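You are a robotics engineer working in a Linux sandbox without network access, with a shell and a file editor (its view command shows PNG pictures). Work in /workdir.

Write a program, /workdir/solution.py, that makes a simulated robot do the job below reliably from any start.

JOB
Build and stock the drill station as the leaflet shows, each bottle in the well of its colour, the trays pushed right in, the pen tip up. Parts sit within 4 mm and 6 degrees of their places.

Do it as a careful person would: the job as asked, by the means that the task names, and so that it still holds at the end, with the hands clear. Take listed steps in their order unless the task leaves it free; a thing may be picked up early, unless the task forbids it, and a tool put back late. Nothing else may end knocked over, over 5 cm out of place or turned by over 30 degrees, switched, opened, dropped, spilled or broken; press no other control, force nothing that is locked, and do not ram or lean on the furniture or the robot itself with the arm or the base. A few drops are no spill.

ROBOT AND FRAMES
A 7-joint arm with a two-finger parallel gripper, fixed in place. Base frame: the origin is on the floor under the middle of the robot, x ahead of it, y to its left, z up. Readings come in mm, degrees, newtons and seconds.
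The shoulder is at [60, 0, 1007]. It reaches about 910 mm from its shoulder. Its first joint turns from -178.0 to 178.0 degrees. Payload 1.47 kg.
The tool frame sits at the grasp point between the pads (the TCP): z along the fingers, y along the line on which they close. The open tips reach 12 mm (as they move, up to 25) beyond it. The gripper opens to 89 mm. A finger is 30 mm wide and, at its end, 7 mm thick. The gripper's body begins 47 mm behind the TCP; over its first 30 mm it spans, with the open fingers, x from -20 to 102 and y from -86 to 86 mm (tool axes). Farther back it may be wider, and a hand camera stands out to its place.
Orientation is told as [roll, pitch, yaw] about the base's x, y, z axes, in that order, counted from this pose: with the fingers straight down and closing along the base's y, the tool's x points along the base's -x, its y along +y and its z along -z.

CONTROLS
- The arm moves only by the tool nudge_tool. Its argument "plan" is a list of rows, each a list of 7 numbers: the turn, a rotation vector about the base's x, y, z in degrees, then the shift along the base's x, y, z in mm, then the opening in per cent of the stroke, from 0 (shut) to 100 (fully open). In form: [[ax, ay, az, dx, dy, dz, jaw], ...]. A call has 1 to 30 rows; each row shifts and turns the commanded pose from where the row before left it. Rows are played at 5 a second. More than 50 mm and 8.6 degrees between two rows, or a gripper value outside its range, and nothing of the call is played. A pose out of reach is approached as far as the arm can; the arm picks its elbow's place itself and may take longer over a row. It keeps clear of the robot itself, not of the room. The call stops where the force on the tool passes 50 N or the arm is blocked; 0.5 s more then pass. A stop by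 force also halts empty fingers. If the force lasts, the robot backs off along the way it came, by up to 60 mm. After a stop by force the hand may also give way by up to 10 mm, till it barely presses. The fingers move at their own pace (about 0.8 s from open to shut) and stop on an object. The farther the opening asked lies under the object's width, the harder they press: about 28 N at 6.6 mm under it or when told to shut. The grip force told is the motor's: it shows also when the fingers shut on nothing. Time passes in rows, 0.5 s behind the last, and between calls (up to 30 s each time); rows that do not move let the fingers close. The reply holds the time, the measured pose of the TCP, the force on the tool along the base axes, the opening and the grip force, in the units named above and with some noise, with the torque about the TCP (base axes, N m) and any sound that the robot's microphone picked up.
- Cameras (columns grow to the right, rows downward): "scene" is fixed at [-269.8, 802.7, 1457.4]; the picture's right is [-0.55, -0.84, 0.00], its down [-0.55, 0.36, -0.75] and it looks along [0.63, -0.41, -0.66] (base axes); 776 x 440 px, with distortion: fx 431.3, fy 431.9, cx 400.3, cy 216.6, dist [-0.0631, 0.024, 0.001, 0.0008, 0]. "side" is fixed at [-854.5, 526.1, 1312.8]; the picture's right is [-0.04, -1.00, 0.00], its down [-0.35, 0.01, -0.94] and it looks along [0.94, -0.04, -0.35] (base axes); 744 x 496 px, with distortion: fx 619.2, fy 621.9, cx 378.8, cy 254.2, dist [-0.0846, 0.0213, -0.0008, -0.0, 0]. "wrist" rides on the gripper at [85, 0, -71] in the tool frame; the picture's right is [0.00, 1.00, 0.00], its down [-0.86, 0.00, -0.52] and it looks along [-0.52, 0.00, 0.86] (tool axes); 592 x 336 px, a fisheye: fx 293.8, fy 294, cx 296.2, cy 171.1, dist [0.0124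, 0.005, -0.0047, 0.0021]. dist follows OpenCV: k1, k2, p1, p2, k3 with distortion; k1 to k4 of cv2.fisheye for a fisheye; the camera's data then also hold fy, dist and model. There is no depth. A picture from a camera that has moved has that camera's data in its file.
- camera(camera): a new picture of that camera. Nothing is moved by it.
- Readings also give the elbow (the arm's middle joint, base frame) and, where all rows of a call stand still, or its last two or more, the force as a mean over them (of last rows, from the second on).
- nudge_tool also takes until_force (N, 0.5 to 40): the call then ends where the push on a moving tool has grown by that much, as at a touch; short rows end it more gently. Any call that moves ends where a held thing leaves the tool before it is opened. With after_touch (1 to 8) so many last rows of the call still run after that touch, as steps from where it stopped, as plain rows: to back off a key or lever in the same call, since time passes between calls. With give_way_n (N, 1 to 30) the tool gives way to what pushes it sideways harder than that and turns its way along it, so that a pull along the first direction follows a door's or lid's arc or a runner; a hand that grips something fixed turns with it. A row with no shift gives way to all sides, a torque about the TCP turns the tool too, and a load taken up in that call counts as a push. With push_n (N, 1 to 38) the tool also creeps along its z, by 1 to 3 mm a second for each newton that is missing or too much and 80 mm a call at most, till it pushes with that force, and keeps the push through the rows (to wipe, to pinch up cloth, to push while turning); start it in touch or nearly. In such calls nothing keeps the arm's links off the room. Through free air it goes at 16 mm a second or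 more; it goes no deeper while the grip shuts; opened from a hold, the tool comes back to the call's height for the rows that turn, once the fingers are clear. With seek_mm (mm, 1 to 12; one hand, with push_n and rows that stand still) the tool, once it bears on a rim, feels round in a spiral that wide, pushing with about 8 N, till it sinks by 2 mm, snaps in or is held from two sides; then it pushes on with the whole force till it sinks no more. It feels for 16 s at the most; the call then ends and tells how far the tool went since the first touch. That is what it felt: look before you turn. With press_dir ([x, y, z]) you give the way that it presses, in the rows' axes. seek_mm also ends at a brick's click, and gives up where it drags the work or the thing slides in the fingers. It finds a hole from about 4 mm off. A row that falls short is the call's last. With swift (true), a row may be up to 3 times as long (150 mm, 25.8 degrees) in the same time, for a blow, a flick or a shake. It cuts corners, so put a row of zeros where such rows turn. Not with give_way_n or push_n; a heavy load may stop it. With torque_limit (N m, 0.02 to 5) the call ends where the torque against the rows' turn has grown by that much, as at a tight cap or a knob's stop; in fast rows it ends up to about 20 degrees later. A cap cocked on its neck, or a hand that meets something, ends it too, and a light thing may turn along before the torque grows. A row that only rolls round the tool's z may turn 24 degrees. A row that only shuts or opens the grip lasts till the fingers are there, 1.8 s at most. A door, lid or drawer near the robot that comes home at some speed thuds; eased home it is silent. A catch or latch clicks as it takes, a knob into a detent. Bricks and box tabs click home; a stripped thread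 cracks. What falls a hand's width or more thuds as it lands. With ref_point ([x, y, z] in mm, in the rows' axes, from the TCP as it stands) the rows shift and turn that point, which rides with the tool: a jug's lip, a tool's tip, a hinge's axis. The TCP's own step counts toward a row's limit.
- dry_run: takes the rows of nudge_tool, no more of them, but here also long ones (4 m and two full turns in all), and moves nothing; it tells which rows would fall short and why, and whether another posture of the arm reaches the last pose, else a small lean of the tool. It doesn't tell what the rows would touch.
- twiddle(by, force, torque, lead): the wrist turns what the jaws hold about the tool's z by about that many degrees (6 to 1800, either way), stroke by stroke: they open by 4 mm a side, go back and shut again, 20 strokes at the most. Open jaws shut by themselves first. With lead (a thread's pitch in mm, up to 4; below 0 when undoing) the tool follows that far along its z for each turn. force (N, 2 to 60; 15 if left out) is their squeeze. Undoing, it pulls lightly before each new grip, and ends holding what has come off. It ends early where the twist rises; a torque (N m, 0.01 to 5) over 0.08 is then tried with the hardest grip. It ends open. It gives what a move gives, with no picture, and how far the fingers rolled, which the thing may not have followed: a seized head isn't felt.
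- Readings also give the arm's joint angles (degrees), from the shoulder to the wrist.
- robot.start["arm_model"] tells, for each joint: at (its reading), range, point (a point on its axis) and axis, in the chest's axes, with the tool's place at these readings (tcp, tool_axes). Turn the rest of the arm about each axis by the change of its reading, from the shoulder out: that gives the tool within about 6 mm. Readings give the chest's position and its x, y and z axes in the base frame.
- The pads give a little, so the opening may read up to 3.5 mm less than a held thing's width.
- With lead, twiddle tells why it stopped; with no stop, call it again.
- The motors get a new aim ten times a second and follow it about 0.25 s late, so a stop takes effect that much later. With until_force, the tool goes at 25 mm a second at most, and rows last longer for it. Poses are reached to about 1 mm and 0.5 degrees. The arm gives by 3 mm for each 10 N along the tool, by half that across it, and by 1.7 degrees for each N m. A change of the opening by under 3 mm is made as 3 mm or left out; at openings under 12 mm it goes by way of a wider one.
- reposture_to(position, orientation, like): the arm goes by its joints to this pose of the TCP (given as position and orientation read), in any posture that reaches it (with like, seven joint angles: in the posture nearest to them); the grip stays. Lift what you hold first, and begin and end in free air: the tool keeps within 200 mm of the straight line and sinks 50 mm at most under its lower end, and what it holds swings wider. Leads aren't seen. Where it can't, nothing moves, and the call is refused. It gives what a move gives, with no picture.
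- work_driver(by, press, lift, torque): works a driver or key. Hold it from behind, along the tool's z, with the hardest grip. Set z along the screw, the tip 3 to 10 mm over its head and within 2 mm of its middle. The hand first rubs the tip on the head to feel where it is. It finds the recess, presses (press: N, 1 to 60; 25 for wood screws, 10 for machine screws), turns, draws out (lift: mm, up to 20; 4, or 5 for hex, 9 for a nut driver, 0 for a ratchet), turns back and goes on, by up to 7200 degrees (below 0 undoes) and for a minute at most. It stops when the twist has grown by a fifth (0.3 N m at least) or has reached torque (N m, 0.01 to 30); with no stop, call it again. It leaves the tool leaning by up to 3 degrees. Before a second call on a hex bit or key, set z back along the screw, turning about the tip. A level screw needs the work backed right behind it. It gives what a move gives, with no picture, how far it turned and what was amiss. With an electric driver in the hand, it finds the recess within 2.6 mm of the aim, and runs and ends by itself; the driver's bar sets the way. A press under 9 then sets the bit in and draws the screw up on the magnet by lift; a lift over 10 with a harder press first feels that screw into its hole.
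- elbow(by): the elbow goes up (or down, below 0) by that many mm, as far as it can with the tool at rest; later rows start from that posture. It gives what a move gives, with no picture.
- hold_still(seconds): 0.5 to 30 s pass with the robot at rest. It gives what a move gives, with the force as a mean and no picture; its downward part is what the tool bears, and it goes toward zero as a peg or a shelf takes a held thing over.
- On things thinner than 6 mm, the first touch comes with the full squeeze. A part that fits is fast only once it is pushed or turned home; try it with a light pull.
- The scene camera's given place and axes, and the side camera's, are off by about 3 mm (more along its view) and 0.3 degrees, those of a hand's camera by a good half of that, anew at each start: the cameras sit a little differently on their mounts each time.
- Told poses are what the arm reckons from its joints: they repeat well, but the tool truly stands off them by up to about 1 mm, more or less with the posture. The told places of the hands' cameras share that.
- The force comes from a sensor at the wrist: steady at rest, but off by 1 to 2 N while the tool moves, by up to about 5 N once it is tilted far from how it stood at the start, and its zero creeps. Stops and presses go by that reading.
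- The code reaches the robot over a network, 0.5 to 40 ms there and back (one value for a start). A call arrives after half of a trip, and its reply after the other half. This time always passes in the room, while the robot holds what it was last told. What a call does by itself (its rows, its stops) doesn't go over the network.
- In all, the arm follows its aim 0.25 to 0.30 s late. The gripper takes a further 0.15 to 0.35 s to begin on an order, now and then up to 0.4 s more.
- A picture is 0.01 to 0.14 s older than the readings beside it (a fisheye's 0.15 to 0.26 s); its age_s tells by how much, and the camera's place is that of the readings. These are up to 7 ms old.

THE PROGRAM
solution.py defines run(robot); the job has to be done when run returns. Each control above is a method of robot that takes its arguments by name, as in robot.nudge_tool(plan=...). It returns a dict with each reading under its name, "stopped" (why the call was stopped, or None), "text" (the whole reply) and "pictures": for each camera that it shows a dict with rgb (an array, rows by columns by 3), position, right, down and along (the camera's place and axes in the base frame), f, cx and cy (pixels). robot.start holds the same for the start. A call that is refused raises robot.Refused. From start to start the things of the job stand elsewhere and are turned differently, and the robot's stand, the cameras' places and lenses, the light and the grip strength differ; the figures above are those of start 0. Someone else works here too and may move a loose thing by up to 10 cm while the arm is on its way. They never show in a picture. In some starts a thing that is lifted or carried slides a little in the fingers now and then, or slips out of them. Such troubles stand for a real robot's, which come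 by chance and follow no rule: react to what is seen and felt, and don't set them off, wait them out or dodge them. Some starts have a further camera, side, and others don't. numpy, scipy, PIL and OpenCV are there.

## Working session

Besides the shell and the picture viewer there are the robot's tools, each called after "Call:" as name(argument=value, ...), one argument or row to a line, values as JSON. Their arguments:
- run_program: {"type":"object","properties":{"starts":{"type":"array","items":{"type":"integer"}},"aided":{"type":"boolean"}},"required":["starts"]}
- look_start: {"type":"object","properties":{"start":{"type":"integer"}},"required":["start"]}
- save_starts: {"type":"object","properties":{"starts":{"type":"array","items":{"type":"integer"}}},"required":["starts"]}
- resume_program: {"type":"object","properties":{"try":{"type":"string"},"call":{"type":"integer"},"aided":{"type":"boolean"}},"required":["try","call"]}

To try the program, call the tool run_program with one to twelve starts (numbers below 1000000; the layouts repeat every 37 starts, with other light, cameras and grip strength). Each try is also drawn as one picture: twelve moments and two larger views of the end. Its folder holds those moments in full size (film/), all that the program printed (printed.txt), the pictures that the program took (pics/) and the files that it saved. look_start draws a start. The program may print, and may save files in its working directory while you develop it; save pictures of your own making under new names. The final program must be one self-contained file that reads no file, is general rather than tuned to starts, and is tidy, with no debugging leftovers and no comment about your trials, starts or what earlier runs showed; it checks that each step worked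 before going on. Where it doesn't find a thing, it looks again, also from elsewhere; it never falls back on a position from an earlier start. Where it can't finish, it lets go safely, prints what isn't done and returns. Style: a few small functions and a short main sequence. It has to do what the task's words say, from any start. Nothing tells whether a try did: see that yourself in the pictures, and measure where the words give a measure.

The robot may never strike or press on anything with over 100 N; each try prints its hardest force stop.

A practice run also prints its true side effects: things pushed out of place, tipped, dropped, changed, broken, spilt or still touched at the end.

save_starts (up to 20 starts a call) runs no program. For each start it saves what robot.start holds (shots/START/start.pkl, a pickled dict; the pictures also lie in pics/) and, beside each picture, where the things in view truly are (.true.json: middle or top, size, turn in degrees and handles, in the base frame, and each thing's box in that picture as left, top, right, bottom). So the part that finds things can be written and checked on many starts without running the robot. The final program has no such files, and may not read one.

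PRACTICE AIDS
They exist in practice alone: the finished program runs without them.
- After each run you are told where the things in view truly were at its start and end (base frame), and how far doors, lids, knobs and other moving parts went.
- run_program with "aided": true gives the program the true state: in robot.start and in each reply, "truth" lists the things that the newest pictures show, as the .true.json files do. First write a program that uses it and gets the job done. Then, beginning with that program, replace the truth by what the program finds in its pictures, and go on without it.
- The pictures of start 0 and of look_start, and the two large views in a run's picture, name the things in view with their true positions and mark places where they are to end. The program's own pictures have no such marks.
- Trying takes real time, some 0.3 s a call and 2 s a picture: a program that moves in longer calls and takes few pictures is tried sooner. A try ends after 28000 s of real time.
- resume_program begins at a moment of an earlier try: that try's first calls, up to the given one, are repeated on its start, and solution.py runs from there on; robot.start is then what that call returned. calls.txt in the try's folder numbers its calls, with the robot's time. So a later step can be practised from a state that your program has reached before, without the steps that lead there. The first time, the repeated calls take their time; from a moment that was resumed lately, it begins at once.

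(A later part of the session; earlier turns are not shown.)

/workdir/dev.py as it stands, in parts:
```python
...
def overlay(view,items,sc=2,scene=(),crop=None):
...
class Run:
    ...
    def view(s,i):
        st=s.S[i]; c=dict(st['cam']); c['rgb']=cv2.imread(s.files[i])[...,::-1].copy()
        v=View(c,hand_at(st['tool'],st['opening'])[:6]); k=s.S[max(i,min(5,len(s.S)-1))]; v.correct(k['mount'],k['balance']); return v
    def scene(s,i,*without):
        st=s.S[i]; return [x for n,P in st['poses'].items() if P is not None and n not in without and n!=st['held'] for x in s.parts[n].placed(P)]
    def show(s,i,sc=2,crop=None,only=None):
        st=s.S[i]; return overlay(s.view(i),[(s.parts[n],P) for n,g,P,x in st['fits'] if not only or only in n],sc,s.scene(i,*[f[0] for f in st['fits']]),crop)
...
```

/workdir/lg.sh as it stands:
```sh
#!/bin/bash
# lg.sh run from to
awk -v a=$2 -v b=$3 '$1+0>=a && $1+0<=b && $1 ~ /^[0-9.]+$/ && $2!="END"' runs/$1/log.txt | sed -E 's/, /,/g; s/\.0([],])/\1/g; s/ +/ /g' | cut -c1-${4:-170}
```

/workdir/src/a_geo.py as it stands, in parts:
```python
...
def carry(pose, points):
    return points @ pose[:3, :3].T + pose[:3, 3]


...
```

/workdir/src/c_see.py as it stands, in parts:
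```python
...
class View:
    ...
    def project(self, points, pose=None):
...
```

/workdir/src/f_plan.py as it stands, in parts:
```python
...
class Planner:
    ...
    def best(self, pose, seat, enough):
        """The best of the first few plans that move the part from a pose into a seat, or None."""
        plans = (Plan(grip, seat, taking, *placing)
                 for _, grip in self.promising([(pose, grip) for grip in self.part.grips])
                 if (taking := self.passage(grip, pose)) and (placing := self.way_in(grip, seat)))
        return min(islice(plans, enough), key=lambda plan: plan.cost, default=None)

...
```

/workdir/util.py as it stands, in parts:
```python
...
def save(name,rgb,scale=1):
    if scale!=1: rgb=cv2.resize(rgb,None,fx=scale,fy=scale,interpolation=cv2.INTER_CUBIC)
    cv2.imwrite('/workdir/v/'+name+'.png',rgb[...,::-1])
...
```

```bash
cd /workdir && cat util.py | head -30; cat > t44.py <<'E'
from dev import *
R=Run(sys.argv[1]); ims=[R.show(int(i),1) for i in sys.argv[2:]]
for im,i in zip(ims,sys.argv[2:]): cv2.putText(im,i,(5,20),0,.7,(255,255,0),2)
while len(ims)%2: ims.append(ims[0]*0)
save(np.vstack([np.hstack(ims[i:i+2]) for i in range(0,len(ims),2)]),'a.png') if 0 else cv2.imwrite('a.png',np.vstack([np.hstack(ims[i:i+2]) for i in range(0,len(ims),2)])[...,::-1])
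E
python t44.py 022_start16 11 12 13 14 15 16
```

```text
import pickle, json, numpy as np, cv2
def load(s): return pickle.load(open(f'/workdir/shots/{s}/start.pkl','rb'))
def truth(s):
    import glob
    T={}
    for f in sorted(glob.glob(f'/workdir/shots/{s}/pics/*.true.json')):
        seen={}
        for t in json.load(open(f))['things']:
            T[(t['name'],tuple(t['centre']))]=t
    return list(T.values())
def save(name,rgb,scale=1):
    if scale!=1: rgb=cv2.resize(rgb,None,fx=scale,fy=scale,interpolation=cv2.INTER_CUBIC)
    cv2.imwrite('/workdir/v/'+name+'.png',rgb[...,::-1])
def project(c,P):
    P=np.asarray(P,float); d=P-c['position']
    x,y,z=d@c['right'],d@c['down'],d@c['along']
    k=c['dist']
    if c['model']=='fisheye':
        r=np.hypot(x,y)+1e-9; t=np.arctan2(r,z); t2=t*t
        s=t*(1+t2*(k[0]+t2*(k[1]+t2*(k[2]+t2*k[3]))))/r
        u,v=x*s,y*s
    else:
        x,y=x/z,y/z; r2=x*x+y*y; g=1+r2*(k[0]+r2*(k[1]+r2*k[4]))
        u=x*g+2*k[2]*x*y+k[3]*(r2+2*x*x); v=y*g+k[2]*(r2+2*y*y)+2*k[3]*x*y
    return np.stack([c['f']*u+c['cx'],c['fy']*v+c['cy']],-1)
def rays(c,uv):
    uv=np.asarray(uv,float).reshape(-1,1,2)
    K=np.array([[c['f'],0,c['cx']],[0,c['fy'],c['cy']],[0,0,1]])
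    if c['model']=='fisheye':
        x=(uv[:,0,0]-c['cx'])/c['f']; y=(uv[:,0,1]-c['cy'])/c['fy']; rd=np.hypot(x,y)+1e-12; t=rd.copy(); k=c['dist']
```

View /workdir/a.png

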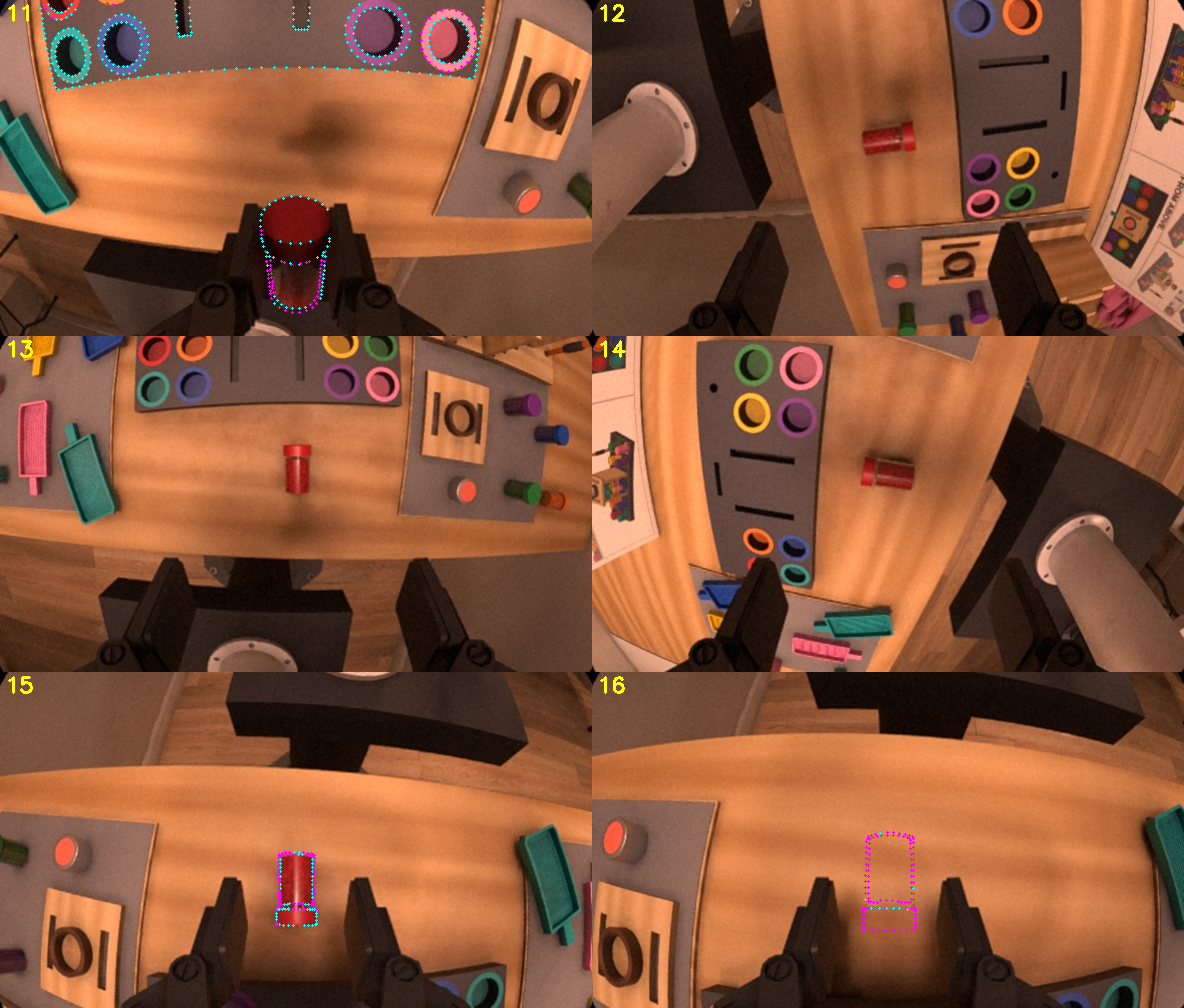

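```bash
cd /workdir && cat runs/021_start16/printed.txt; grep -n "PLAN left side" runs/022_start11/log.txt; ./lg.sh 022_start11 440 600 170 | grep -v "^ *[0-9.]* grip 89" | tail -32
```

```text
the green bottle is not where it was
no grip leads from where the wax pot is to its place
no grip leads from where the wax pot is to its place
the wax pot was not found
giving up at the wax pot
not done: wax pot
308: 484.9 PLAN left side  lean 10/10 cost 2.8 w 8.0 [29.0, 33.0, 0.0, 79.0, 3.0, 59.0, -17.0] [52.0, 18.0, -0.0, 101.0, -2.0, 51.0, 8.0]
 484.9 fit misfit pink bottle pic 54 score 0.87 d [0.4,0.8,0.4] [-0.3,-0.1,0]
 484.9 MISFIT pink bottle 0.25 [121.4,-42.3,-15.6]
 484.9 PLAN left side lean 10/10 cost 2.8 w 8.0 [29,33,0,79,3,59,-17] [52,18,-0,101,-2,51,8]
 486.6 grip 24 -> 24.4 0.1 F [-0.3,0.1,0.3]
 489.2 swing [209,40.6,177] err [-0.7,-0,-0.5] [-0,0.1,0.2] F [0.1,0.1,0.2] w 24.4 J[30,33,-1,79,4,59,-18] dJ 1 
 490.0 fit take left side pic 55 score 0.73 d [0.4,-0.1,0.1] [0,0,-0.2]
 490.8 glide [210.3,40.4,177] err [0.2,-0.1,-0.5] [0,0.1,-0.1] F [0.5,0.2,0.4] w 24.4 J3,-17 
 493.4 glide [209.8,40.1,136.9] err [-0.3,-0.4,-0.7] [-0.1,0.2,-0.1] F [0.1,0.1,0.3] w 24.4 J3,-17 5 
 494.2 fit take left side pic 56 score 0.80 d [-0,0.2,-0] [0,0,0.2]
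 495.0 glide [209.8,40.1,137.2] err [-0.3,-0.6,-0.4] [-0,0.1,0.2] F [0.2,0,0.3] w 24.4 J3,-18 
 499.7 glide [209.6,41.1,105.4] err [-0.5,0.3,-0.2] [0,0.1,-0.3] F [0,0.2,0.4] w 24.4 J3,-17 5 
 501.1 grip 0 -> 8.0 27.9 F [0,0,0.7]
 503.0 glide [210,41.3,125.9] err [-0.1,0.6,0.3] [-0,0.1,0.2] F [0,-0.2,-0.1] w 8.0 J3,-18 
 504.2 TEXT stopped in row 3: the held thing left the tool; the commanded pose is now the measured one
 504.2 glide [209.9,40.6,176.7] err [-0.2,-0.2,-0.9] [-0.1,0.1,0.2] F [0.2,0.1,-0.2] w 0.0 J3,-17 STOP 3: the held thing left the tool; the commanded pose is 
 504.2 SETBACK the left side slipped out of the fingers
 505.3 grip 10.0 -> 10.0 0.0 F [0.1,0.2,0.2]
 506.1 glide [209.8,40.6,177] err [-0.1,0.1,0.3] [0.1,0,-0] F [0.1,0.1,0.4] w 10.0 J3,-17 
 508.4 swing [176.2,46.2,181.6] err [0.4,-0.3,-0.5] [0.1,-0.2,0.1] F [0.1,0.1,0.6] w 10.0 J[33,42,-0,60,0,77,-92] dJ 1 
 513.3 swing [174.3,-47.6,183.5] err [-0.6,-0.3,-0.3] [-0,-0,-0] F [-0.1,0,0.3] w 88.8 J[34,4,-3,132,-3,9,-11] dJ 2 
 516.6 swing [244.2,46.9,182] err [0.2,0.3,-0.1] [0,-0.1,-0.2] F [0.4,0.1,0.5] w 88.8 J[28,49,-1,49,0,82,62] dJ 1 
 517.3 search left side 3 False
 549.5 swing [171.2,40.8,242.4] err [-0.1,0.1,-0.1] [-0.2,-0.3,0.1] F [-0.1,0.3,0.6] w 88.8 J[32,14,1,108,-3,23,-10] dJ 2 
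 552.3 swing [209.8,6.9,255.3] err [-0.1,-0.2,-0.2] [-0,-0,-0] F [0.1,-0.2,0.5] w 88.8 J[28,35,1,61,-1,85,-16] dJ 1 
 553.1 search left side 5 False
 585.4 swing [-10.2,9.8,281.5] err [0.5,-0,0.1] [-0.2,-0.1,0.1] F [0,0.1,0.5] w 88.8 J[48,12,1,97,-0,52,4] dJ 1 
 588.6 swing [385.5,25,277.1] err [1.3,-1.1,-0.5] [-0.1,0,-0.2] F [0,-0.1,0.6] w 88.8 J[16,35,0,63,-1,62,-28] dJ 0 
 592.5 swing [-64,46.9,229.9] err [1.4,0.9,0.1] [0,0,-0.1] F [0.1,0.5,0.5] w 88.8 J[53,34,2,66,-1,74,-50] dJ 2 
 597.2 swing [452.4,11.8,232] err [0.5,0.2,0.1] [0,0,-0.1] F [0.5,0.4,0.1] w 88.8 J[11,50,-1,44,1,72,26] dJ 1 
 598.8 search left side 9 False
 598.8 SETBACK giving up at the left side
 598.8 BASE [460.7,451.8,761.4]
```

View /workdir/runs/022_start11/film.png

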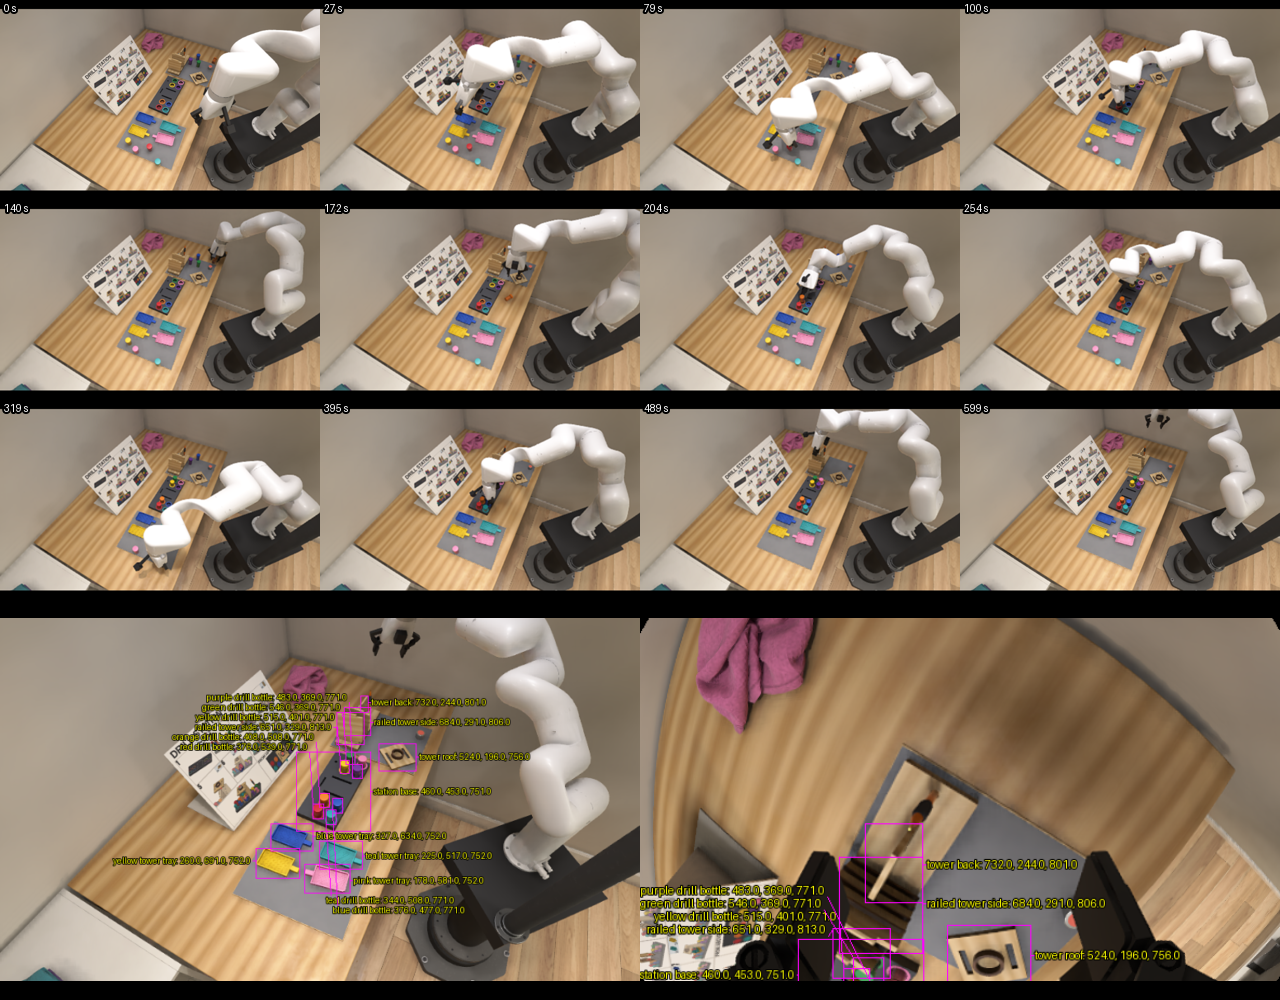

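```bash
cd /workdir && python t44.py 022_start11 57 58 59 60
```

```text
(no output)
```

View /workdir/a.png

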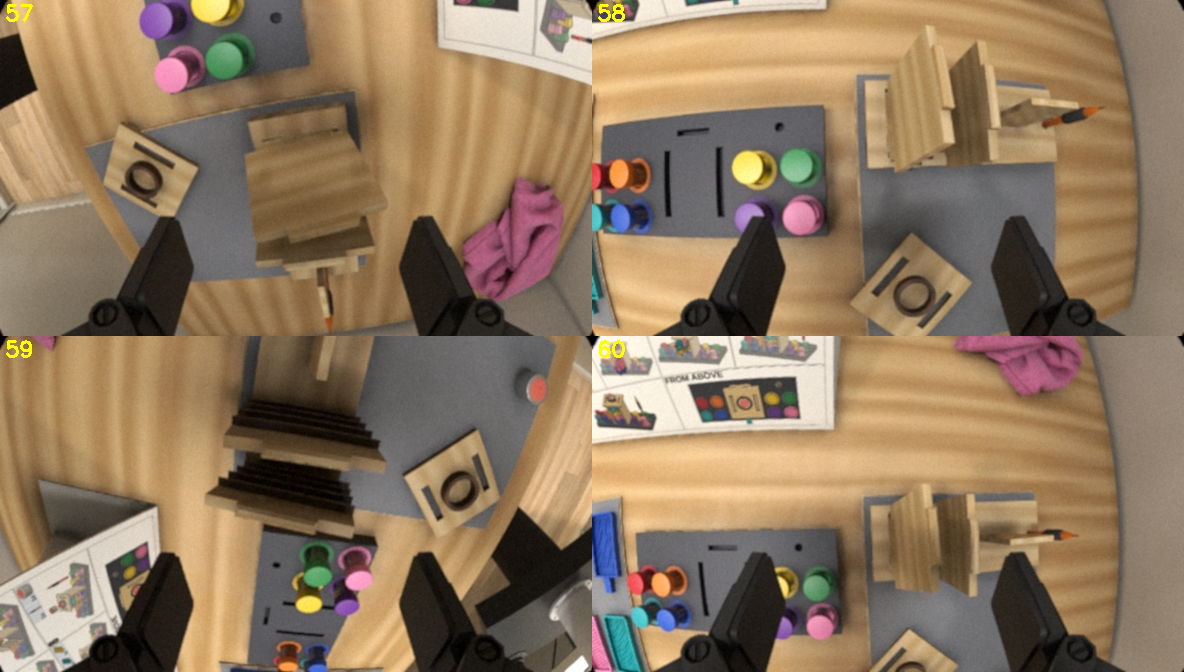

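```bash
cd /workdir && grep -n "PLAN yellow tray" runs/022_start4/log.txt | head -2; grep -E "PLAN|SETBACK|search|RAKE|ONWARD|MISFIT|INSERT|TEXT|fit t" runs/022_start4/log.txt | awk '$1>790' | sed -E 's/, /,/g; s/\.0([],])/\1/g; s/ +/ /g' | cut -c1-170 | head -70
```

```text
539: 859.2 PLAN yellow tray PARK[30.0, -135.0, -17.0]up1.0 lean 0/0 cost 9.0 w 56.0 [70.0, 60.0, -0.0, 43.0, 0.0, 77.0, -66.0] [31.0, -3.0, -0.0, 139.0, -0.0, 45.0, 79.0]
567: 903.5 PLAN yellow tray PARK[8.0, -105.0, -17.0]up1.0 lean 30/30 cost 15.6 w 13.8 [52.0, 39.0, 10.0, 90.0, 25.0, 31.0, -60.0] [38.0, 34.0, 11.0, 100.0, 147.0, -69.0, -36.0]
 791.9 TEXT stopped in row 6: the held thing left the tool; the commanded pose is now the measured one
 791.9 SETBACK the pink tray slipped out of the fingers
 807.7 search pink tray 3 ([-307.6,-195.4,-16],'yaw -177 tilt 0.0 score 0.88')
 807.7 PLAN pink tray lean 15/15 cost 10.5 w 13.8 [56,36,23,87,-6,73,-146] [43,-31,0,159,-0,38,0]
 817.5 fit take pink tray pic 94 score 0.94 d [-0.2,0.2,0.5] [-0,0,-0.1]
 822.2 fit take pink tray pic 95 score 0.99 d [-0.2,-0,0.2] [-0,-0,0.1]
 834.0 fit tried pink tray pic 96 score 0.95 d [-0.6,0.7,-0.4] [-0,-0.1,0.3]
 834.0 fit track_base base pic 96 score 0.91 d [0,-0.8,0] [0,0,-0.3]
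 840.1 fit tried pink tray pic 97 score 0.96 d [0.7,-0.1,-0.3] [0.2,0,-0.2]
 840.1 fit track_base base pic 97 score 0.95 d [0.4,0.5,0] [0,-0,-0]
 853.7 INSERT slide_in True to go -0.3 took 14
 859.2 fit track_base base pic 98 score 0.89 d [-0.5,-0.3,0] [0,-0,0]
 859.2 MISFIT pink tray 0.37 [0.4,43.3,31.1]
 859.2 PLAN yellow tray PARK[30,-135,-17]up1.0 lean 0/0 cost 9.0 w 56.0 [70,60,-0,43,0,77,-66] [31,-3,-0,139,-0,45,79]
 869.2 fit take yellow tray pic 99 score 0.91 d [-0.3,0.2,0.7] [-0,-0,-0.1]
 873.9 fit take yellow tray pic 100 score 0.92 d [0.2,0.1,-0.2] [-0,0,-0.1]
 886.4 TEXT heard: thud
 886.4 TEXT stopped: the held thing left the tool; the commanded pose is now the measured one
 886.4 SETBACK a move was stopped: the held thing left the tool; the commanded pose is now the measured one
 887.1 ONWARD PARK [12.5,-177.3,-17] lean 0
 890.0 SETBACK the yellow tray slipped out of the fingers
 903.5 search yellow tray 3 ([-168.1,67.3,-16],'yaw -123 tilt 0.0 score 0.90')
 903.5 PLAN yellow tray PARK[8,-105,-17]up1.0 lean 30/30 cost 15.6 w 13.8 [52,39,10,90,25,31,-60] [38,34,11,100,147,-69,-36]
 915.7 fit take yellow tray pic 104 score 0.76 d [0,0.4,0.3] [-0,-0,-0]
 920.4 fit take yellow tray pic 105 score 0.73 d [0.4,-0.4,0] [0,0,-0.4]
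 927.6 SETBACK no free way
 938.6 fit tried yellow tray pic 106 score 0.27 d [-1,0.3,0.8] [0.1,0.2,0]
 938.6 fit tried yellow tray pic 106 score 0.40 d [-1.9,0.3,0.6] [0.2,0.5,0.1]
 938.6 fit tried yellow tray pic 106 score 0.51 d [0.1,-0.8,-0.6] [-0.2,-0.2,0.1]
 938.6 fit tried yellow tray pic 106 score 0.55 d [-2.2,0.9,0.7] [0.3,0.6,0]
 938.6 fit tried yellow tray pic 106 score 0.61 d [0.5,-1.2,0.1] [-0,0.2,0.1]
 938.6 fit track_base base pic 106 score 0.80 d [-0.5,0.4,0] [0,-0,-0]
 938.6 SETBACK the yellow tray has shifted in the fingers
 941.2 ONWARD PARK [8,-105,-17] lean 30
 942.9 fit tried yellow tray pic 107 score 0.61 d [0.4,-0.4,-0.7] [-0.3,-0.4,0]
 942.9 fit tried yellow tray pic 107 score 0.69 d [0.7,-1,-1] [-0.2,-0.3,0.1]
 942.9 fit track_base base pic 107 score 0.77 d [0.2,-0.3,0] [-0,0,-0]
 956.1 SETBACK no free way
 967.0 search yellow tray 1 ([60.3,-67.9,81],'yaw 17 tilt 119.1 score 0.20')
 967.0 PLAN none yellow tray
 967.0 RAKE yellow tray [86.9,-60.6,115.8] 1.2 [12.7,4,0]
1026.9 search yellow tray 1 ([16.6,-68.9,21],'yaw 54 tilt 120.8 score 0.72')
1026.9 PLAN none yellow tray
1026.9 RAKE yellow tray [33.7,-76.3,70.3] 1.2 [26,-5.7,0]
1093.4 search yellow tray 1 ([69.4,-132.9,-5.2],'yaw -159 tilt 120.2 score 0.25')
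1093.4 PLAN none yellow tray
1093.4 RAKE yellow tray [190.4,-79.1,4.2] -1.5 [-95.3,-30.2,-0]
1093.4 SETBACK no free way
1163.6 search yellow tray 1 ([89.9,-151.7,-20.3],'yaw -125 tilt 7.5 score 0.69')
1163.6 PLAN none yellow tray
1163.6 RAKE yellow tray [-22.3,-129.8,2.1] -1.5 [58.6,-12.9,0]
1163.6 SETBACK no free way
1203.2 SETBACK no free way
1212.1 search yellow tray 1 ([135.6,-158.1,-7.3],'yaw -168 tilt 120.0 score 0.34')
1212.1 PLAN none yellow tray
1212.1 RAKE yellow tray [266.8,-103.5,4.2] -1.5 [-19.1,-6,-0]
1269.2 search yellow tray 1 ([63.2,-113.2,-22],'yaw 60 tilt 0.0 score 0.62')
1269.2 PLAN yellow tray PARK[30,-75,-17]up1.0 lean 40/40 cost 21.0 w 13.8 [0,5,-1,137,46,60,45] [22,-47,31,175,71,16,126]
1282.3 fit take yellow tray pic 114 score 0.80 d [0.1,-0.6,0.1] [-0,-0,0.2]
1288.5 fit take yellow tray pic 115 score 0.76 d [-0.5,0,-0.2] [-0,-0,0.2]
1291.7 SETBACK the fingers met something at the yellow tray
1302.2 search yellow tray 1 ([63.4,-113.8,-22],'yaw 60 tilt 0.0 score 0.66')
1302.2 PLAN yellow tray PARK[30,-75,-17]up1.0 lean 40/40 cost 21.0 w 13.8 [0,5,-1,136,46,60,45] [22,-47,31,175,71,16,126]
1314.4 fit take yellow tray pic 117 score 0.85 d [-0.2,-0.3,0] [-0,-0,0]
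1321.3 fit take yellow tray pic 118 score 0.71 d [-0.5,0.2,0.1] [-0,-0,0.1]
1324.3 SETBACK the fingers met something at the yellow tray
1334.6 search yellow tray 1 ([63.5,-113.7,-22],'yaw 60 tilt 0.0 score 0.69')
1334.6 RAKE yellow tray [177.2,-142.8,4.2] -1.5 [-19.5,4.3,-0]
1334.6 SETBACK no free way
1378.1 search yellow tray 1 ([44.7,-117.1,-22],'yaw 66 tilt 0.0 score 0.64')
```

```bash
cd /workdir && t=$(grep "PLAN pink tray" runs/022_start6/log.txt | head -1 | awk '{print $1}'); u=$(grep "PLAN yellow tray" runs/022_start6/log.txt | head -1 | awk '{print $1}'); ./lg.sh 022_start6 $t $u 150 | tail -42
```

```text
 809.8 SETBACK the pink tray has shifted in the fingers
 813.2 glide [2.2,-186.6,168.4] err [0.1,-0.3,1.1] [0.2,0.1,-0.1] F [0,0.7,0.1] w 14.1 J146,43 
 813.2 ONWARD final [0,42,31] lean 16
 814.1 swing [0,-194.6,163.6] err [0.2,0.4,-0.1] [0.1,-0.2,0] F [0.1,0.4,0.2] w 14.1 J[57,-35,-33,150,146,-50,45] dJ 1 
 814.9 fit tried pink tray pic 94 score 0.61 d [0.1,-0.8,-1] [-0.9,-0,0]
 814.9 fit track_base base pic 94 score 0.60 d [0.5,-0.1,-0] [0,-0,0.2]
 814.9 fit track_base base pic 94 score 0.39 d [-0.5,1.6,0] [-0,0,0.1]
 814.9 fit track_base base pic 94 score 0.59 d [-2.4,-4.9,-0] [0,-0,0.1]
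 814.9 fit track_base base pic 94 score 0.60 d [3.5,-4.8,-0] [0,-0,0.2]
 814.9 fit track_base base pic 94 score 0.39 d [0.3,0.9,0] [0,-0,0.6]
 814.9 fit track_base base pic 94 score 0.62 d [3.4,4.8,-0] [0,-0,0.3]
 816.4 glide [-0.5,-194.7,163.4] err [-0.1,-0,-0.3] [0.1,-0.1,-0.1] F [0.2,0.2,0.2] w 14.1 J145,46 
 821.0 glide [-0.5,-194.9,67.6] err [-0.1,-0.2,0] [0.1,-0.1,-0.2] F [0.1,0.4,0.3] w 14.1 J139,53 6 
 821.7 fit tried pink tray pic 95 score 0.49 d [0.3,-0,1] [0.6,-0,-0]
 821.7 fit tried pink tray pic 95 score 0.56 d [0.3,-1.3,-1.2] [0.4,0,-0.1]
 821.7 fit track_base base pic 95 score 0.66 d [-0.2,0.1,0] [0,0,0.1]
 823.0 glide [0.1,-190.2,67.3] err [0.7,0.2,0] [0.1,-0.2,-0.2] F [0,0.5,0.1] w 14.1 J140,51 
 827.4 glide [-1.1,-177,67.5] err [-0.5,-0.7,0.2] [0.1,0.3,0.2] F [0.1,0.3,0.2] w 14.1 J141,47 3 
 832.2 glide [-2,-97.2,67.2] err [-1.4,-1.5,-0.1] [0,-0.1,0.1] F [0.2,0.3,0] w 14.1 J142,42 3 
 835.2 glide [-1.8,-88.6,67.4] err [-1.2,-1.7,0.1] [-0.1,-0.1,0.1] F [-0.2,0.6,-1] w 14.1 J140,43 2.5 
 837.6 glide [-1.7,-88.5,63.6] err [-1.1,-1.6,1.3] [0.1,-0.1,0.1] F [-0.4,0,1] w 14.1 J139,45 2 STOP 10
 837.6 INSERT slide_in True to go 0.1 took 16
 838.8 grip 24.1 -> 23.9 0.2 F [-0.1,0.5,0.3]
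 840.2 glide [-1.8,-113.9,63.7] err [-0.2,-0.4,0.1] [0.1,-0.1,-0] F [0,0.4,-0.1] w 23.9 J145,39 
 841.7 glide [-1.4,-173.8,163.5] err [0.3,-0.3,0.9] [-0.1,0.1,0] F [0.1,0.5,0] w 23.9 J142,46 
 842.5 fit track_base base pic 96 score 0.59 d [0.4,0,-0] [0,-0,-0.2]
 842.5 fit track_base base pic 96 score 0.39 d [-0.7,1.7,0] [-0,-0,-0.3]
 842.5 fit track_base base pic 96 score 0.58 d [-2.4,-4.7,-0] [0,-0,-0.3]
 842.5 fit track_base base pic 96 score 0.58 d [3.3,-4.3,-0] [-0,-0,-0.2]
 842.5 fit track_base base pic 96 score 0.38 d [0.8,1.7,0] [-0,0,-0.2]
 842.5 fit track_base base pic 96 score 0.61 d [3.4,5,-0] [0,0,-0.1]
 842.5 fit misfit pink tray pic 96 score 0.30 d [-0,-0.9,-0.3] [1,-0.2,-0.5]
 842.5 fit misfit pink tray pic 96 score 0.49 d [-0.2,0.1,0.9] [2,0.1,-1.4]
 842.5 fit misfit pink tray pic 96 score 0.53 d [-0.7,2.8,1.8] [0.8,-0.2,-0.8]
 842.5 MISFIT pink tray 2.36 [0.1,32.8,33.6]
 845.2 swing [31.6,-13.3,276.9] err [] [] F [-0.3,0.4,0.6] w 23.9 J[32,-36,-20,159,70,-15,26] dJ 2 
 847.4 swing [0.2,-91.7,163.4] err [0.3,-0.3,0.2] [0.2,0,0] F [-0.4,0.7,0.7] w 23.9 J[1,-39,-0,170,0,18,0] dJ 0 
 849.0 grip 89.0 -> 88.8 0.1 F [-0.2,0.6,0.6]
 849.7 fit track_base base pic 97 score 0.81 d [-0.2,0.1,0] [-0,-0,-0.3]
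 849.7 fit misfit pink tray pic 97 score 0.55 d [-0.4,-0.3,-0] [0,-0,-0.3]
 849.7 MISFIT pink tray 0.13 [-0.1,41.8,31]
 849.7 PLAN yellow tray lean 15/15 cost 11.9 w 13.8 [44,9,-3,129,-19,33,-119] [47,-74,-42,168,-50,72,-139]
```

```bash
cd /workdir && ./lg.sh 022_start6 780 810 150 | grep -E "PLAN|fit|grip|SETB" ; python t44.py 022_start6 92 93 94 95 96 97
```

```text
 784.9 fit take pink tray pic 90 score 0.86 d [-0.8,-0.7,0.6] [0,0,0.7]
 792.0 fit take pink tray pic 91 score 0.70 d [0.1,0.7,-0.3] [-0,0,-0.4]
 796.4 grip 0 -> 14.1 23.2 F [0.5,0.2,1.8]
 803.1 fit tried pink tray pic 92 score 0.49 d [-0.2,0.2,0.7] [0.4,0,-0]
 803.1 fit tried pink tray pic 92 score 0.59 d [-0.5,-0.2,-1.4] [-1.6,0,0]
 803.1 fit track_base base pic 92 score 0.63 d [1.2,-1.3,-0] [0,-0,0.3]
 809.8 fit tried pink tray pic 93 score 0.44 d [-0,-0.1,-1.2] [-1.3,0,-0]
 809.8 fit tried pink tray pic 93 score 0.61 d [0.6,-0.4,-2] [-1.8,0,-0.1]
 809.8 fit track_base base pic 93 score 0.62 d [-0.7,0.4,0.1] [-0,0,-0.3]
 809.8 SETBACK the pink tray has shifted in the fingers
```

View /workdir/a.png

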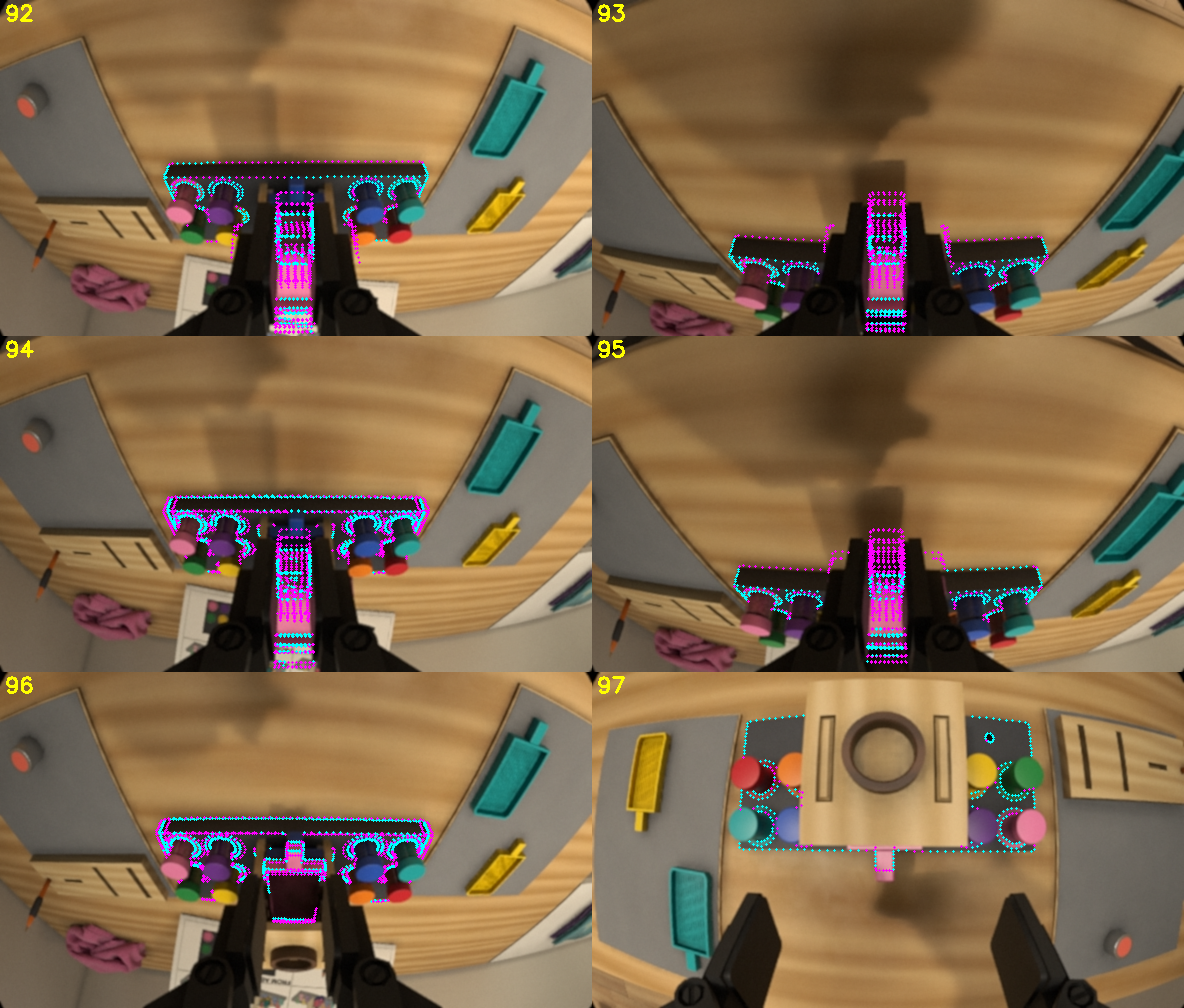

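```bash
cd /workdir && f(){ t=$(grep "PLAN $2 tray" runs/$1/log.txt | head -1 | awk '{print $1}'); u=$(grep "PLAN $3" runs/$1/log.txt | head -1 | awk '{print $1}'); ./lg.sh $1 $t $u 130 | grep -v "track_base\|swing"; }; echo START9; f 022_start9 yellow "teal tray" | tail -28; echo START3; f 022_start3 blue "pink tray" | sed -n '11,62p'
```

```text
START9
 728.5 grip 0 -> 13.9 28.4 F [-0.2,-0.4,0]
 730.4 glide [-293.6,-34.9,33.4] err [0.1,-0.2,0] [-0.2,0.2,-0.2] F [0,-0.2,-0.6] w 13.9 J-21,-119 
 731.6 glide [-293.5,-34.8,97.4] err [0.2,-0.1,0] [-0.2,0.1,-0.2] F [-0.1,-0.3,-0.2] w 13.9 J-18,-123 
 739.0 fit tried yellow tray pic 86 score 0.74 d [0.3,-0.1,0.6] [-0.4,-0,0]
 739.8 glide [-0.7,-186.1,156.4] err [-0.4,0.2,-0.1] [-0.3,-0.2,-0] F [-0.4,-0.3,-0.2] w 13.9 J-145,-20 
 743.4 glide [-0.3,-186.5,83] err [0.1,-0.2,0] [0.1,-0,-0.1] F [-0.1,-0.3,-0.3] w 13.9 J-140,-23 6 
 744.2 fit tried yellow tray pic 87 score 0.67 d [-0,-0.3,0.5] [0.9,-0,0]
 744.2 fit tried yellow tray pic 87 score 0.84 d [-0,-0.1,2.5] [2.4,-0,0.1]
 744.2 SETBACK the yellow tray has shifted in the fingers
 747.1 glide [0.1,-186.8,167.2] err [-0.1,-0.5,-0.5] [0.1,-0,0] F [-0.1,-0.3,-0.5] w 13.9 J-147,-18 
 747.1 ONWARD final [0,42,52] lean 20
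 748.8 fit tried yellow tray pic 88 score 0.82 d [0.1,-0.6,0.5] [0.3,0,-0]
 749.6 glide [-0.7,-187,154.1] err [-0.3,-0.5,-0.3] [0.2,0.2,0] F [0.1,-0.6,-0.1] w 13.9 J-144,-20 
 753.2 glide [-0.3,-186.5,81.9] err [0.1,0.1,-0.4] [0.2,0.2,0] F [-0.2,-0.2,-0.4] w 13.9 J-139,-23 6 
 754.0 fit tried yellow tray pic 89 score 0.77 d [0.1,-0.4,0.2] [0.1,0,-0]
 754.8 glide [-0.9,-182,82] err [-0.4,0.1,-0.2] [-0.3,0.2,0] F [-0.1,-0.3,-0.1] w 13.9 J-139,-23 
 758.2 glide [-1,-168.5,82] err [-0.5,-0.4,-0.2] [0,-0.2,0.1] F [-0.3,-0.2,-1.4] w 13.9 J-140,-22 3 
 762.9 glide [0.4,-88.1,82.5] err [0.9,-0.5,0.3] [0,-0,-0.1] F [-0.3,-0.4,-1.7] w 13.9 J-145,-19 3 
 765.7 glide [0.1,-81.1,82.5] err [0.6,-1.5,0.3] [0.1,-0,-0.1] F [-0.6,-0.3,-1.7] w 13.9 J-145,-19 2.5 
 766.6 glide [0.3,-79.7,81.9] err [0.7,-1.1,-0.3] [0.1,-0,0] F [-0.3,-0.2,-1.7] w 13.9 J-145,-19 2.5 
 768.6 glide [0.1,-79.1,80.1] err [0.6,-0.5,2.9] [0.3,-0,-0.1] F [0.5,-0.2,0] w 13.9 J-145,-19 2 STOP 7
 768.6 INSERT slide_in True to go -1.0 took 15
 770.0 grip 23.9 -> 24.1 0.0 F [0.1,-0.5,-0.1]
 771.3 glide [-0.2,-104.3,80.1] err [-0.3,-0.2,0] [-0.1,0,-0] F [-0.1,-0.7,-0.2] w 24.1 J-144,-19 
 772.7 glide [-0.3,-163.7,155.5] err [-0.4,0.4,0.4] [-0,0,0.1] F [0,-0.4,0.2] w 24.1 J-144,-21 
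 774.2 fit misfit yellow tray pic 90 score 0.71 d [-1.5,1.8,0.9] [-1.1,0.4,1.6]
 774.2 MISFIT yellow tray 0.63 [-3.2,43.7,51.7]
 774.2 PLAN teal tray lean 15/15 cost 11.9 w 13.8 [53,4,-1,130,-11,58,-34] [26,-61,-7,173,-17,56,-143]
START3
 740.5 grip 0 -> 14.0 25.6 F [0.2,0.1,0.4]
 742.5 glide [-225.9,-35.7,33.2] err [-0.1,-0.6,0.5] [-0.1,0.2,-0.2] F [0,0.3,-0.6] w 14.0 J-15,-138 
 743.6 glide [-226.1,-35.4,97.2] err [-0.2,-0.3,0.5] [-0.1,0.1,-0.2] F [-0.3,0.2,-0.5] w 14.0 J-12,-141 
 746.5 fit tried blue tray pic 83 score 0.73 d [0,0.6,0.1] [-0.2,-0,0.1]
 747.6 glide [0.2,-186.7,162.5] err [0.2,0,0.1] [-0.2,0.1,0.2] F [-0.1,0.1,-0.3] w 14.0 J-31,-149 
 753.0 glide [0.2,-186.6,42.4] err [0.3,0.1,-0.4] [-0.2,0.1,0.2] F [-0.2,0.3,-0.3] w 14.0 J5,-176 6 
 753.8 fit tried blue tray pic 84 score 0.64 d [0.1,0.1,1.4] [0.7,0,-0]
 753.8 fit tried blue tray pic 84 score 0.70 d [-0.3,-1.8,-1.1] [1.3,0,0]
 753.8 fit tried blue tray pic 84 score 0.79 d [0.1,0.5,3.8] [2.3,0,-0]
 753.8 SETBACK the blue tray has shifted in the fingers
 757.4 glide [0.8,-186.4,168.9] err [-0.1,0,0.4] [-0.2,0.1,0.1] F [0.1,0.3,-0.5] w 14.0 J-21,-156 
 757.4 ONWARD final [0,42,10] lean 20
 759.2 fit tried blue tray pic 85 score 0.81 d [0.1,-1.2,-0.1] [0.6,-0,0]
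 760.1 glide [-0.2,-186.8,160.7] err [0.1,-0.2,-0.2] [0,0.1,0.1] F [-0.1,0.2,-0.5] w 14.0 J-33,-148 
 765.5 glide [-0.2,-186.9,41] err [0.1,-0.3,-0.6] [0,0.1,0.1] F [-0.3,0.2,-0.4] w 14.0 J6,-176 6 
 766.2 fit tried blue tray pic 86 score 0.77 d [0.1,0.5,0.4] [-0.5,0,-0]
 767.3 glide [-0.4,-183.1,40] err [-0,0.2,-0.6] [-0,0.3,0.2] F [-0.7,-0.3,-0.4] w 14.0 J5,-176 
 769.5 glide [-0.1,-183.4,39.4] err [0.3,-14.4,-1.2] [-0,-0.2,-0.1] F [-0.6,-0.4,-0.7] w 14.0 J-2,-169 3 STOP 4
 770.7 glide [-0.6,-183.3,40] err [-0.6,-14,0.6] [0.1,-0,-0] F [-0.4,-0.2,-0.8] w 14.0 J-2,-169 3 STOP 4
 771.5 glide [-1,-183.6,40.8] err [0.4,-0.3,0.2] [0.1,-0.2,-0.1] F [-0.2,0.1,-0.6] w 14.0 J-2,-169 
 772.7 glide [-1.2,-183.5,40.6] err [0.2,-14.5,-0] [-0,-0.2,-0.1] F [-0.5,-0.1,-0.6] w 14.0 J-3,-169 3 STOP 4
 773.9 glide [-1.4,-183.4,40.4] err [-0.2,-14.1,-0.2] [0.1,-0,-0] F [-0.7,-0.1,-0.7] w 14.0 J-2,-169 3 STOP 3
 774.6 glide [0.8,-183.3,41.3] err [0.1,-0,0.7] [-0.2,0.3,0.4] F [-0.8,-0.1,-0.7] w 14.0 J1,-173 
 776.6 glide [1.1,-183.4,39.8] err [0.4,-14.3,-0.8] [0.2,0.4,-0] F [-0.9,0,-0.6] w 14.0 J-2,-169 3 STOP 3
 777.8 glide [0.6,-183.2,40.5] err [-0.4,-13.9,0.7] [-0,0,-0.1] F [-0.8,-0.6,-0.5] w 14.0 J-3,-169 3 STOP 3
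 778.6 glide [-1.4,-183.3,40.5] err [1,0,-0.1] [-0.1,-0.2,-0.1] F [-1.1,-1.2,-0.3] w 14.0 J-7,-165 
 780.7 glide [-2.4,-183.3,40.9] err [-0,-14,0.3] [-0.1,-0.2,-0] F [-0.7,-0.5,-0.6] w 14.0 J-7,-165 3 STOP 4
 781.9 glide [-2.6,-183.3,40.4] err [-0.2,-14,-0.5] [-0,0,-0.1] F [-0.4,-0.4,-0.7] w 14.0 J-7,-165 3 STOP 3
 782.6 glide [1.8,-183.1,41.3] err [0.1,0.2,0.7] [0.2,-0,0.5] F [-1.3,-0.9,-0.5] w 14.0 J-5,-168 
 786.1 glide [1.8,-183.3,39.5] err [0.2,-14.2,-1.1] [0.2,-0,0] F [-0.7,0.1,-0.6] w 14.0 J-5,-167 3 STOP 3
 787.3 glide [1.9,-183.1,40.9] err [0.1,-13.8,1.4] [0,0,0] F [-0.8,-0.1,-0.5] w 14.0 J-6,-167 3 STOP 3
 787.3 INSERT slide_in False to go 101.8 took 21
 788.1 glide [2,-186.8,40.3] err [0.1,0.5,-0.6] [0,0,0] F [-0.3,0.4,-0.6] w 14.0 J-7,-166 
 788.1 SETBACK the blue tray does not go in
 791.2 glide [1.8,-187.8,168] err [-0.1,-0.5,-0.6] [-0.4,-0.2,-0.1] F [-0.2,0.4,-0.7] w 14.0 J-16,-160 
 791.2 ONWARD final [0,42,10] lean 20
 793.4 fit tried blue tray pic 87 score 0.76 d [-0,-0.6,0.1] [0.4,-0,-0]
 794.5 glide [-0.4,-186.4,160.9] err [-0.1,0.1,0.3] [0.2,-0.2,0.2] F [-0.1,0.4,-0.5] w 14.0 J-34,-147 
 799.9 glide [-0.3,-186.1,40.7] err [0.1,0.4,-0.3] [0.2,-0.2,0.2] F [-0.1,0.2,-0.5] w 14.0 J6,-176 6 
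 800.7 fit tried blue tray pic 88 score 0.79 d [0.1,0.2,-0.2] [-0.5,-0,0]
 801.5 glide [-0.9,-182.8,40.4] err [-0.4,0.1,-0.2] [0.1,-0,-0.1] F [-0.5,0.1,-0.5] w 14.0 J7,-176 
 803.6 glide [-0,-178.8,39.6] err [0.5,-9.8,-1] [-0,-0,-0.1] F [-0.9,-0.3,-0.7] w 14.0 J6,-176 3 STOP 8
 804.8 glide [-0.4,-178.5,40] err [-0.4,-9.6,0.4] [0,0,0] F [-0.7,-0.1,-0.8] w 14.0 J6,-175 3 STOP 3
 805.5 glide [-1.8,-182.7,40.5] err [-0.3,0.2,-0.1] [0.1,-0,0.3] F [-0.1,0.1,-0.5] w 14.0 J3,-174 
 807.5 glide [-0.8,-178.8,40.2] err [0.8,-9.7,-0.4] [-0.1,-0.2,0.2] F [-0.7,-0.2,-0.7] w 14.0 J-5,-167 3 STOP 7
 808.7 glide [-1.1,-178.9,40.6] err [-0.4,-10,0.4] [0.3,0.2,-0] F [-0.8,-0.4,-0.7] w 14.0 J-5,-167 3 STOP 4
 809.7 glide [0.8,-182.2,41.1] err [0.4,0.7,0.5] [-0.3,0.2,0.2] F [-0.1,0.1,-0.5] w 14.0 J-3,-169 
 813.2 glide [0.8,-178.9,40.2] err [0.3,-9.7,-0.4] [0.3,-0,-0.3] F [-0.8,-0.2,-0.6] w 14.0 J-5,-166 3 STOP 7
 814.4 glide [0.5,-178.6,40.6] err [-0.3,-9.7,0.4] [0,0,0] F [-0.7,-0.2,-0.6] w 14.0 J-5,-166 3 STOP 4
 815.2 glide [-2.2,-182.6,40.7] err [0.4,0.3,0.1] [0.3,-0,0.1] F [-0.4,0.2,-0.4] w 14.0 J-7,-165 
 817.2 glide [-2.1,-179,40.4] err [0.4,-9.8,-0.2] [0.2,0,0.1] F [-0.7,-0.1,-0.6] w 14.0 J-5,-167 3 STOP 8
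 818.5 glide [-2.4,-178.8,40.7] err [-0.3,-9.9,0.3] [0,-0.1,0.1] F [-0.7,-0.3,-0.6] w 14.0 J-5,-167 3 STOP 4
```

```bash
cd /workdir && cat > t45.py <<'E'
from dev import *
# raw crop | first fit | last (best) fit of the held part
rows=[]
for a in sys.argv[1:]:
    r,i=a.split(':'); R=Run(r); i=int(i); st=R.S[i]; v=R.view(i); F=[f for f in st['fits'] if f[0]==st['held']]
    p=R.parts[st['held']]; best=max(F,key=lambda f:f[3]); sc=R.scene(i)
    ims=[cv2.resize(v.lens['rgb'],None,fx=2,fy=2,interpolation=cv2.INTER_CUBIC)]+[overlay(v,[(p,f[2])],2,sc) for f in (F[0],best)]
    ims[0]=(255*(ims[0]/255.)**.6).astype(np.uint8)
    U=v.project(carry(best[2],p.corners))*2; y0=int(max(min(U[:,1].min()-30,672-400),0))
    rows.append(np.hstack([im[y0:y0+400,392:792] for im in ims])); print(a,round(F[0][3],2),round(best[3],2))
cv2.imwrite('a.png',np.vstack(rows)[...,::-1])
E
python t45.py 022_start3:83 022_start3:84 022_start9:87
```

```text
022_start3:83 0.73 0.73
022_start3:84 0.64 0.79
022_start9:87 0.67 0.84
```

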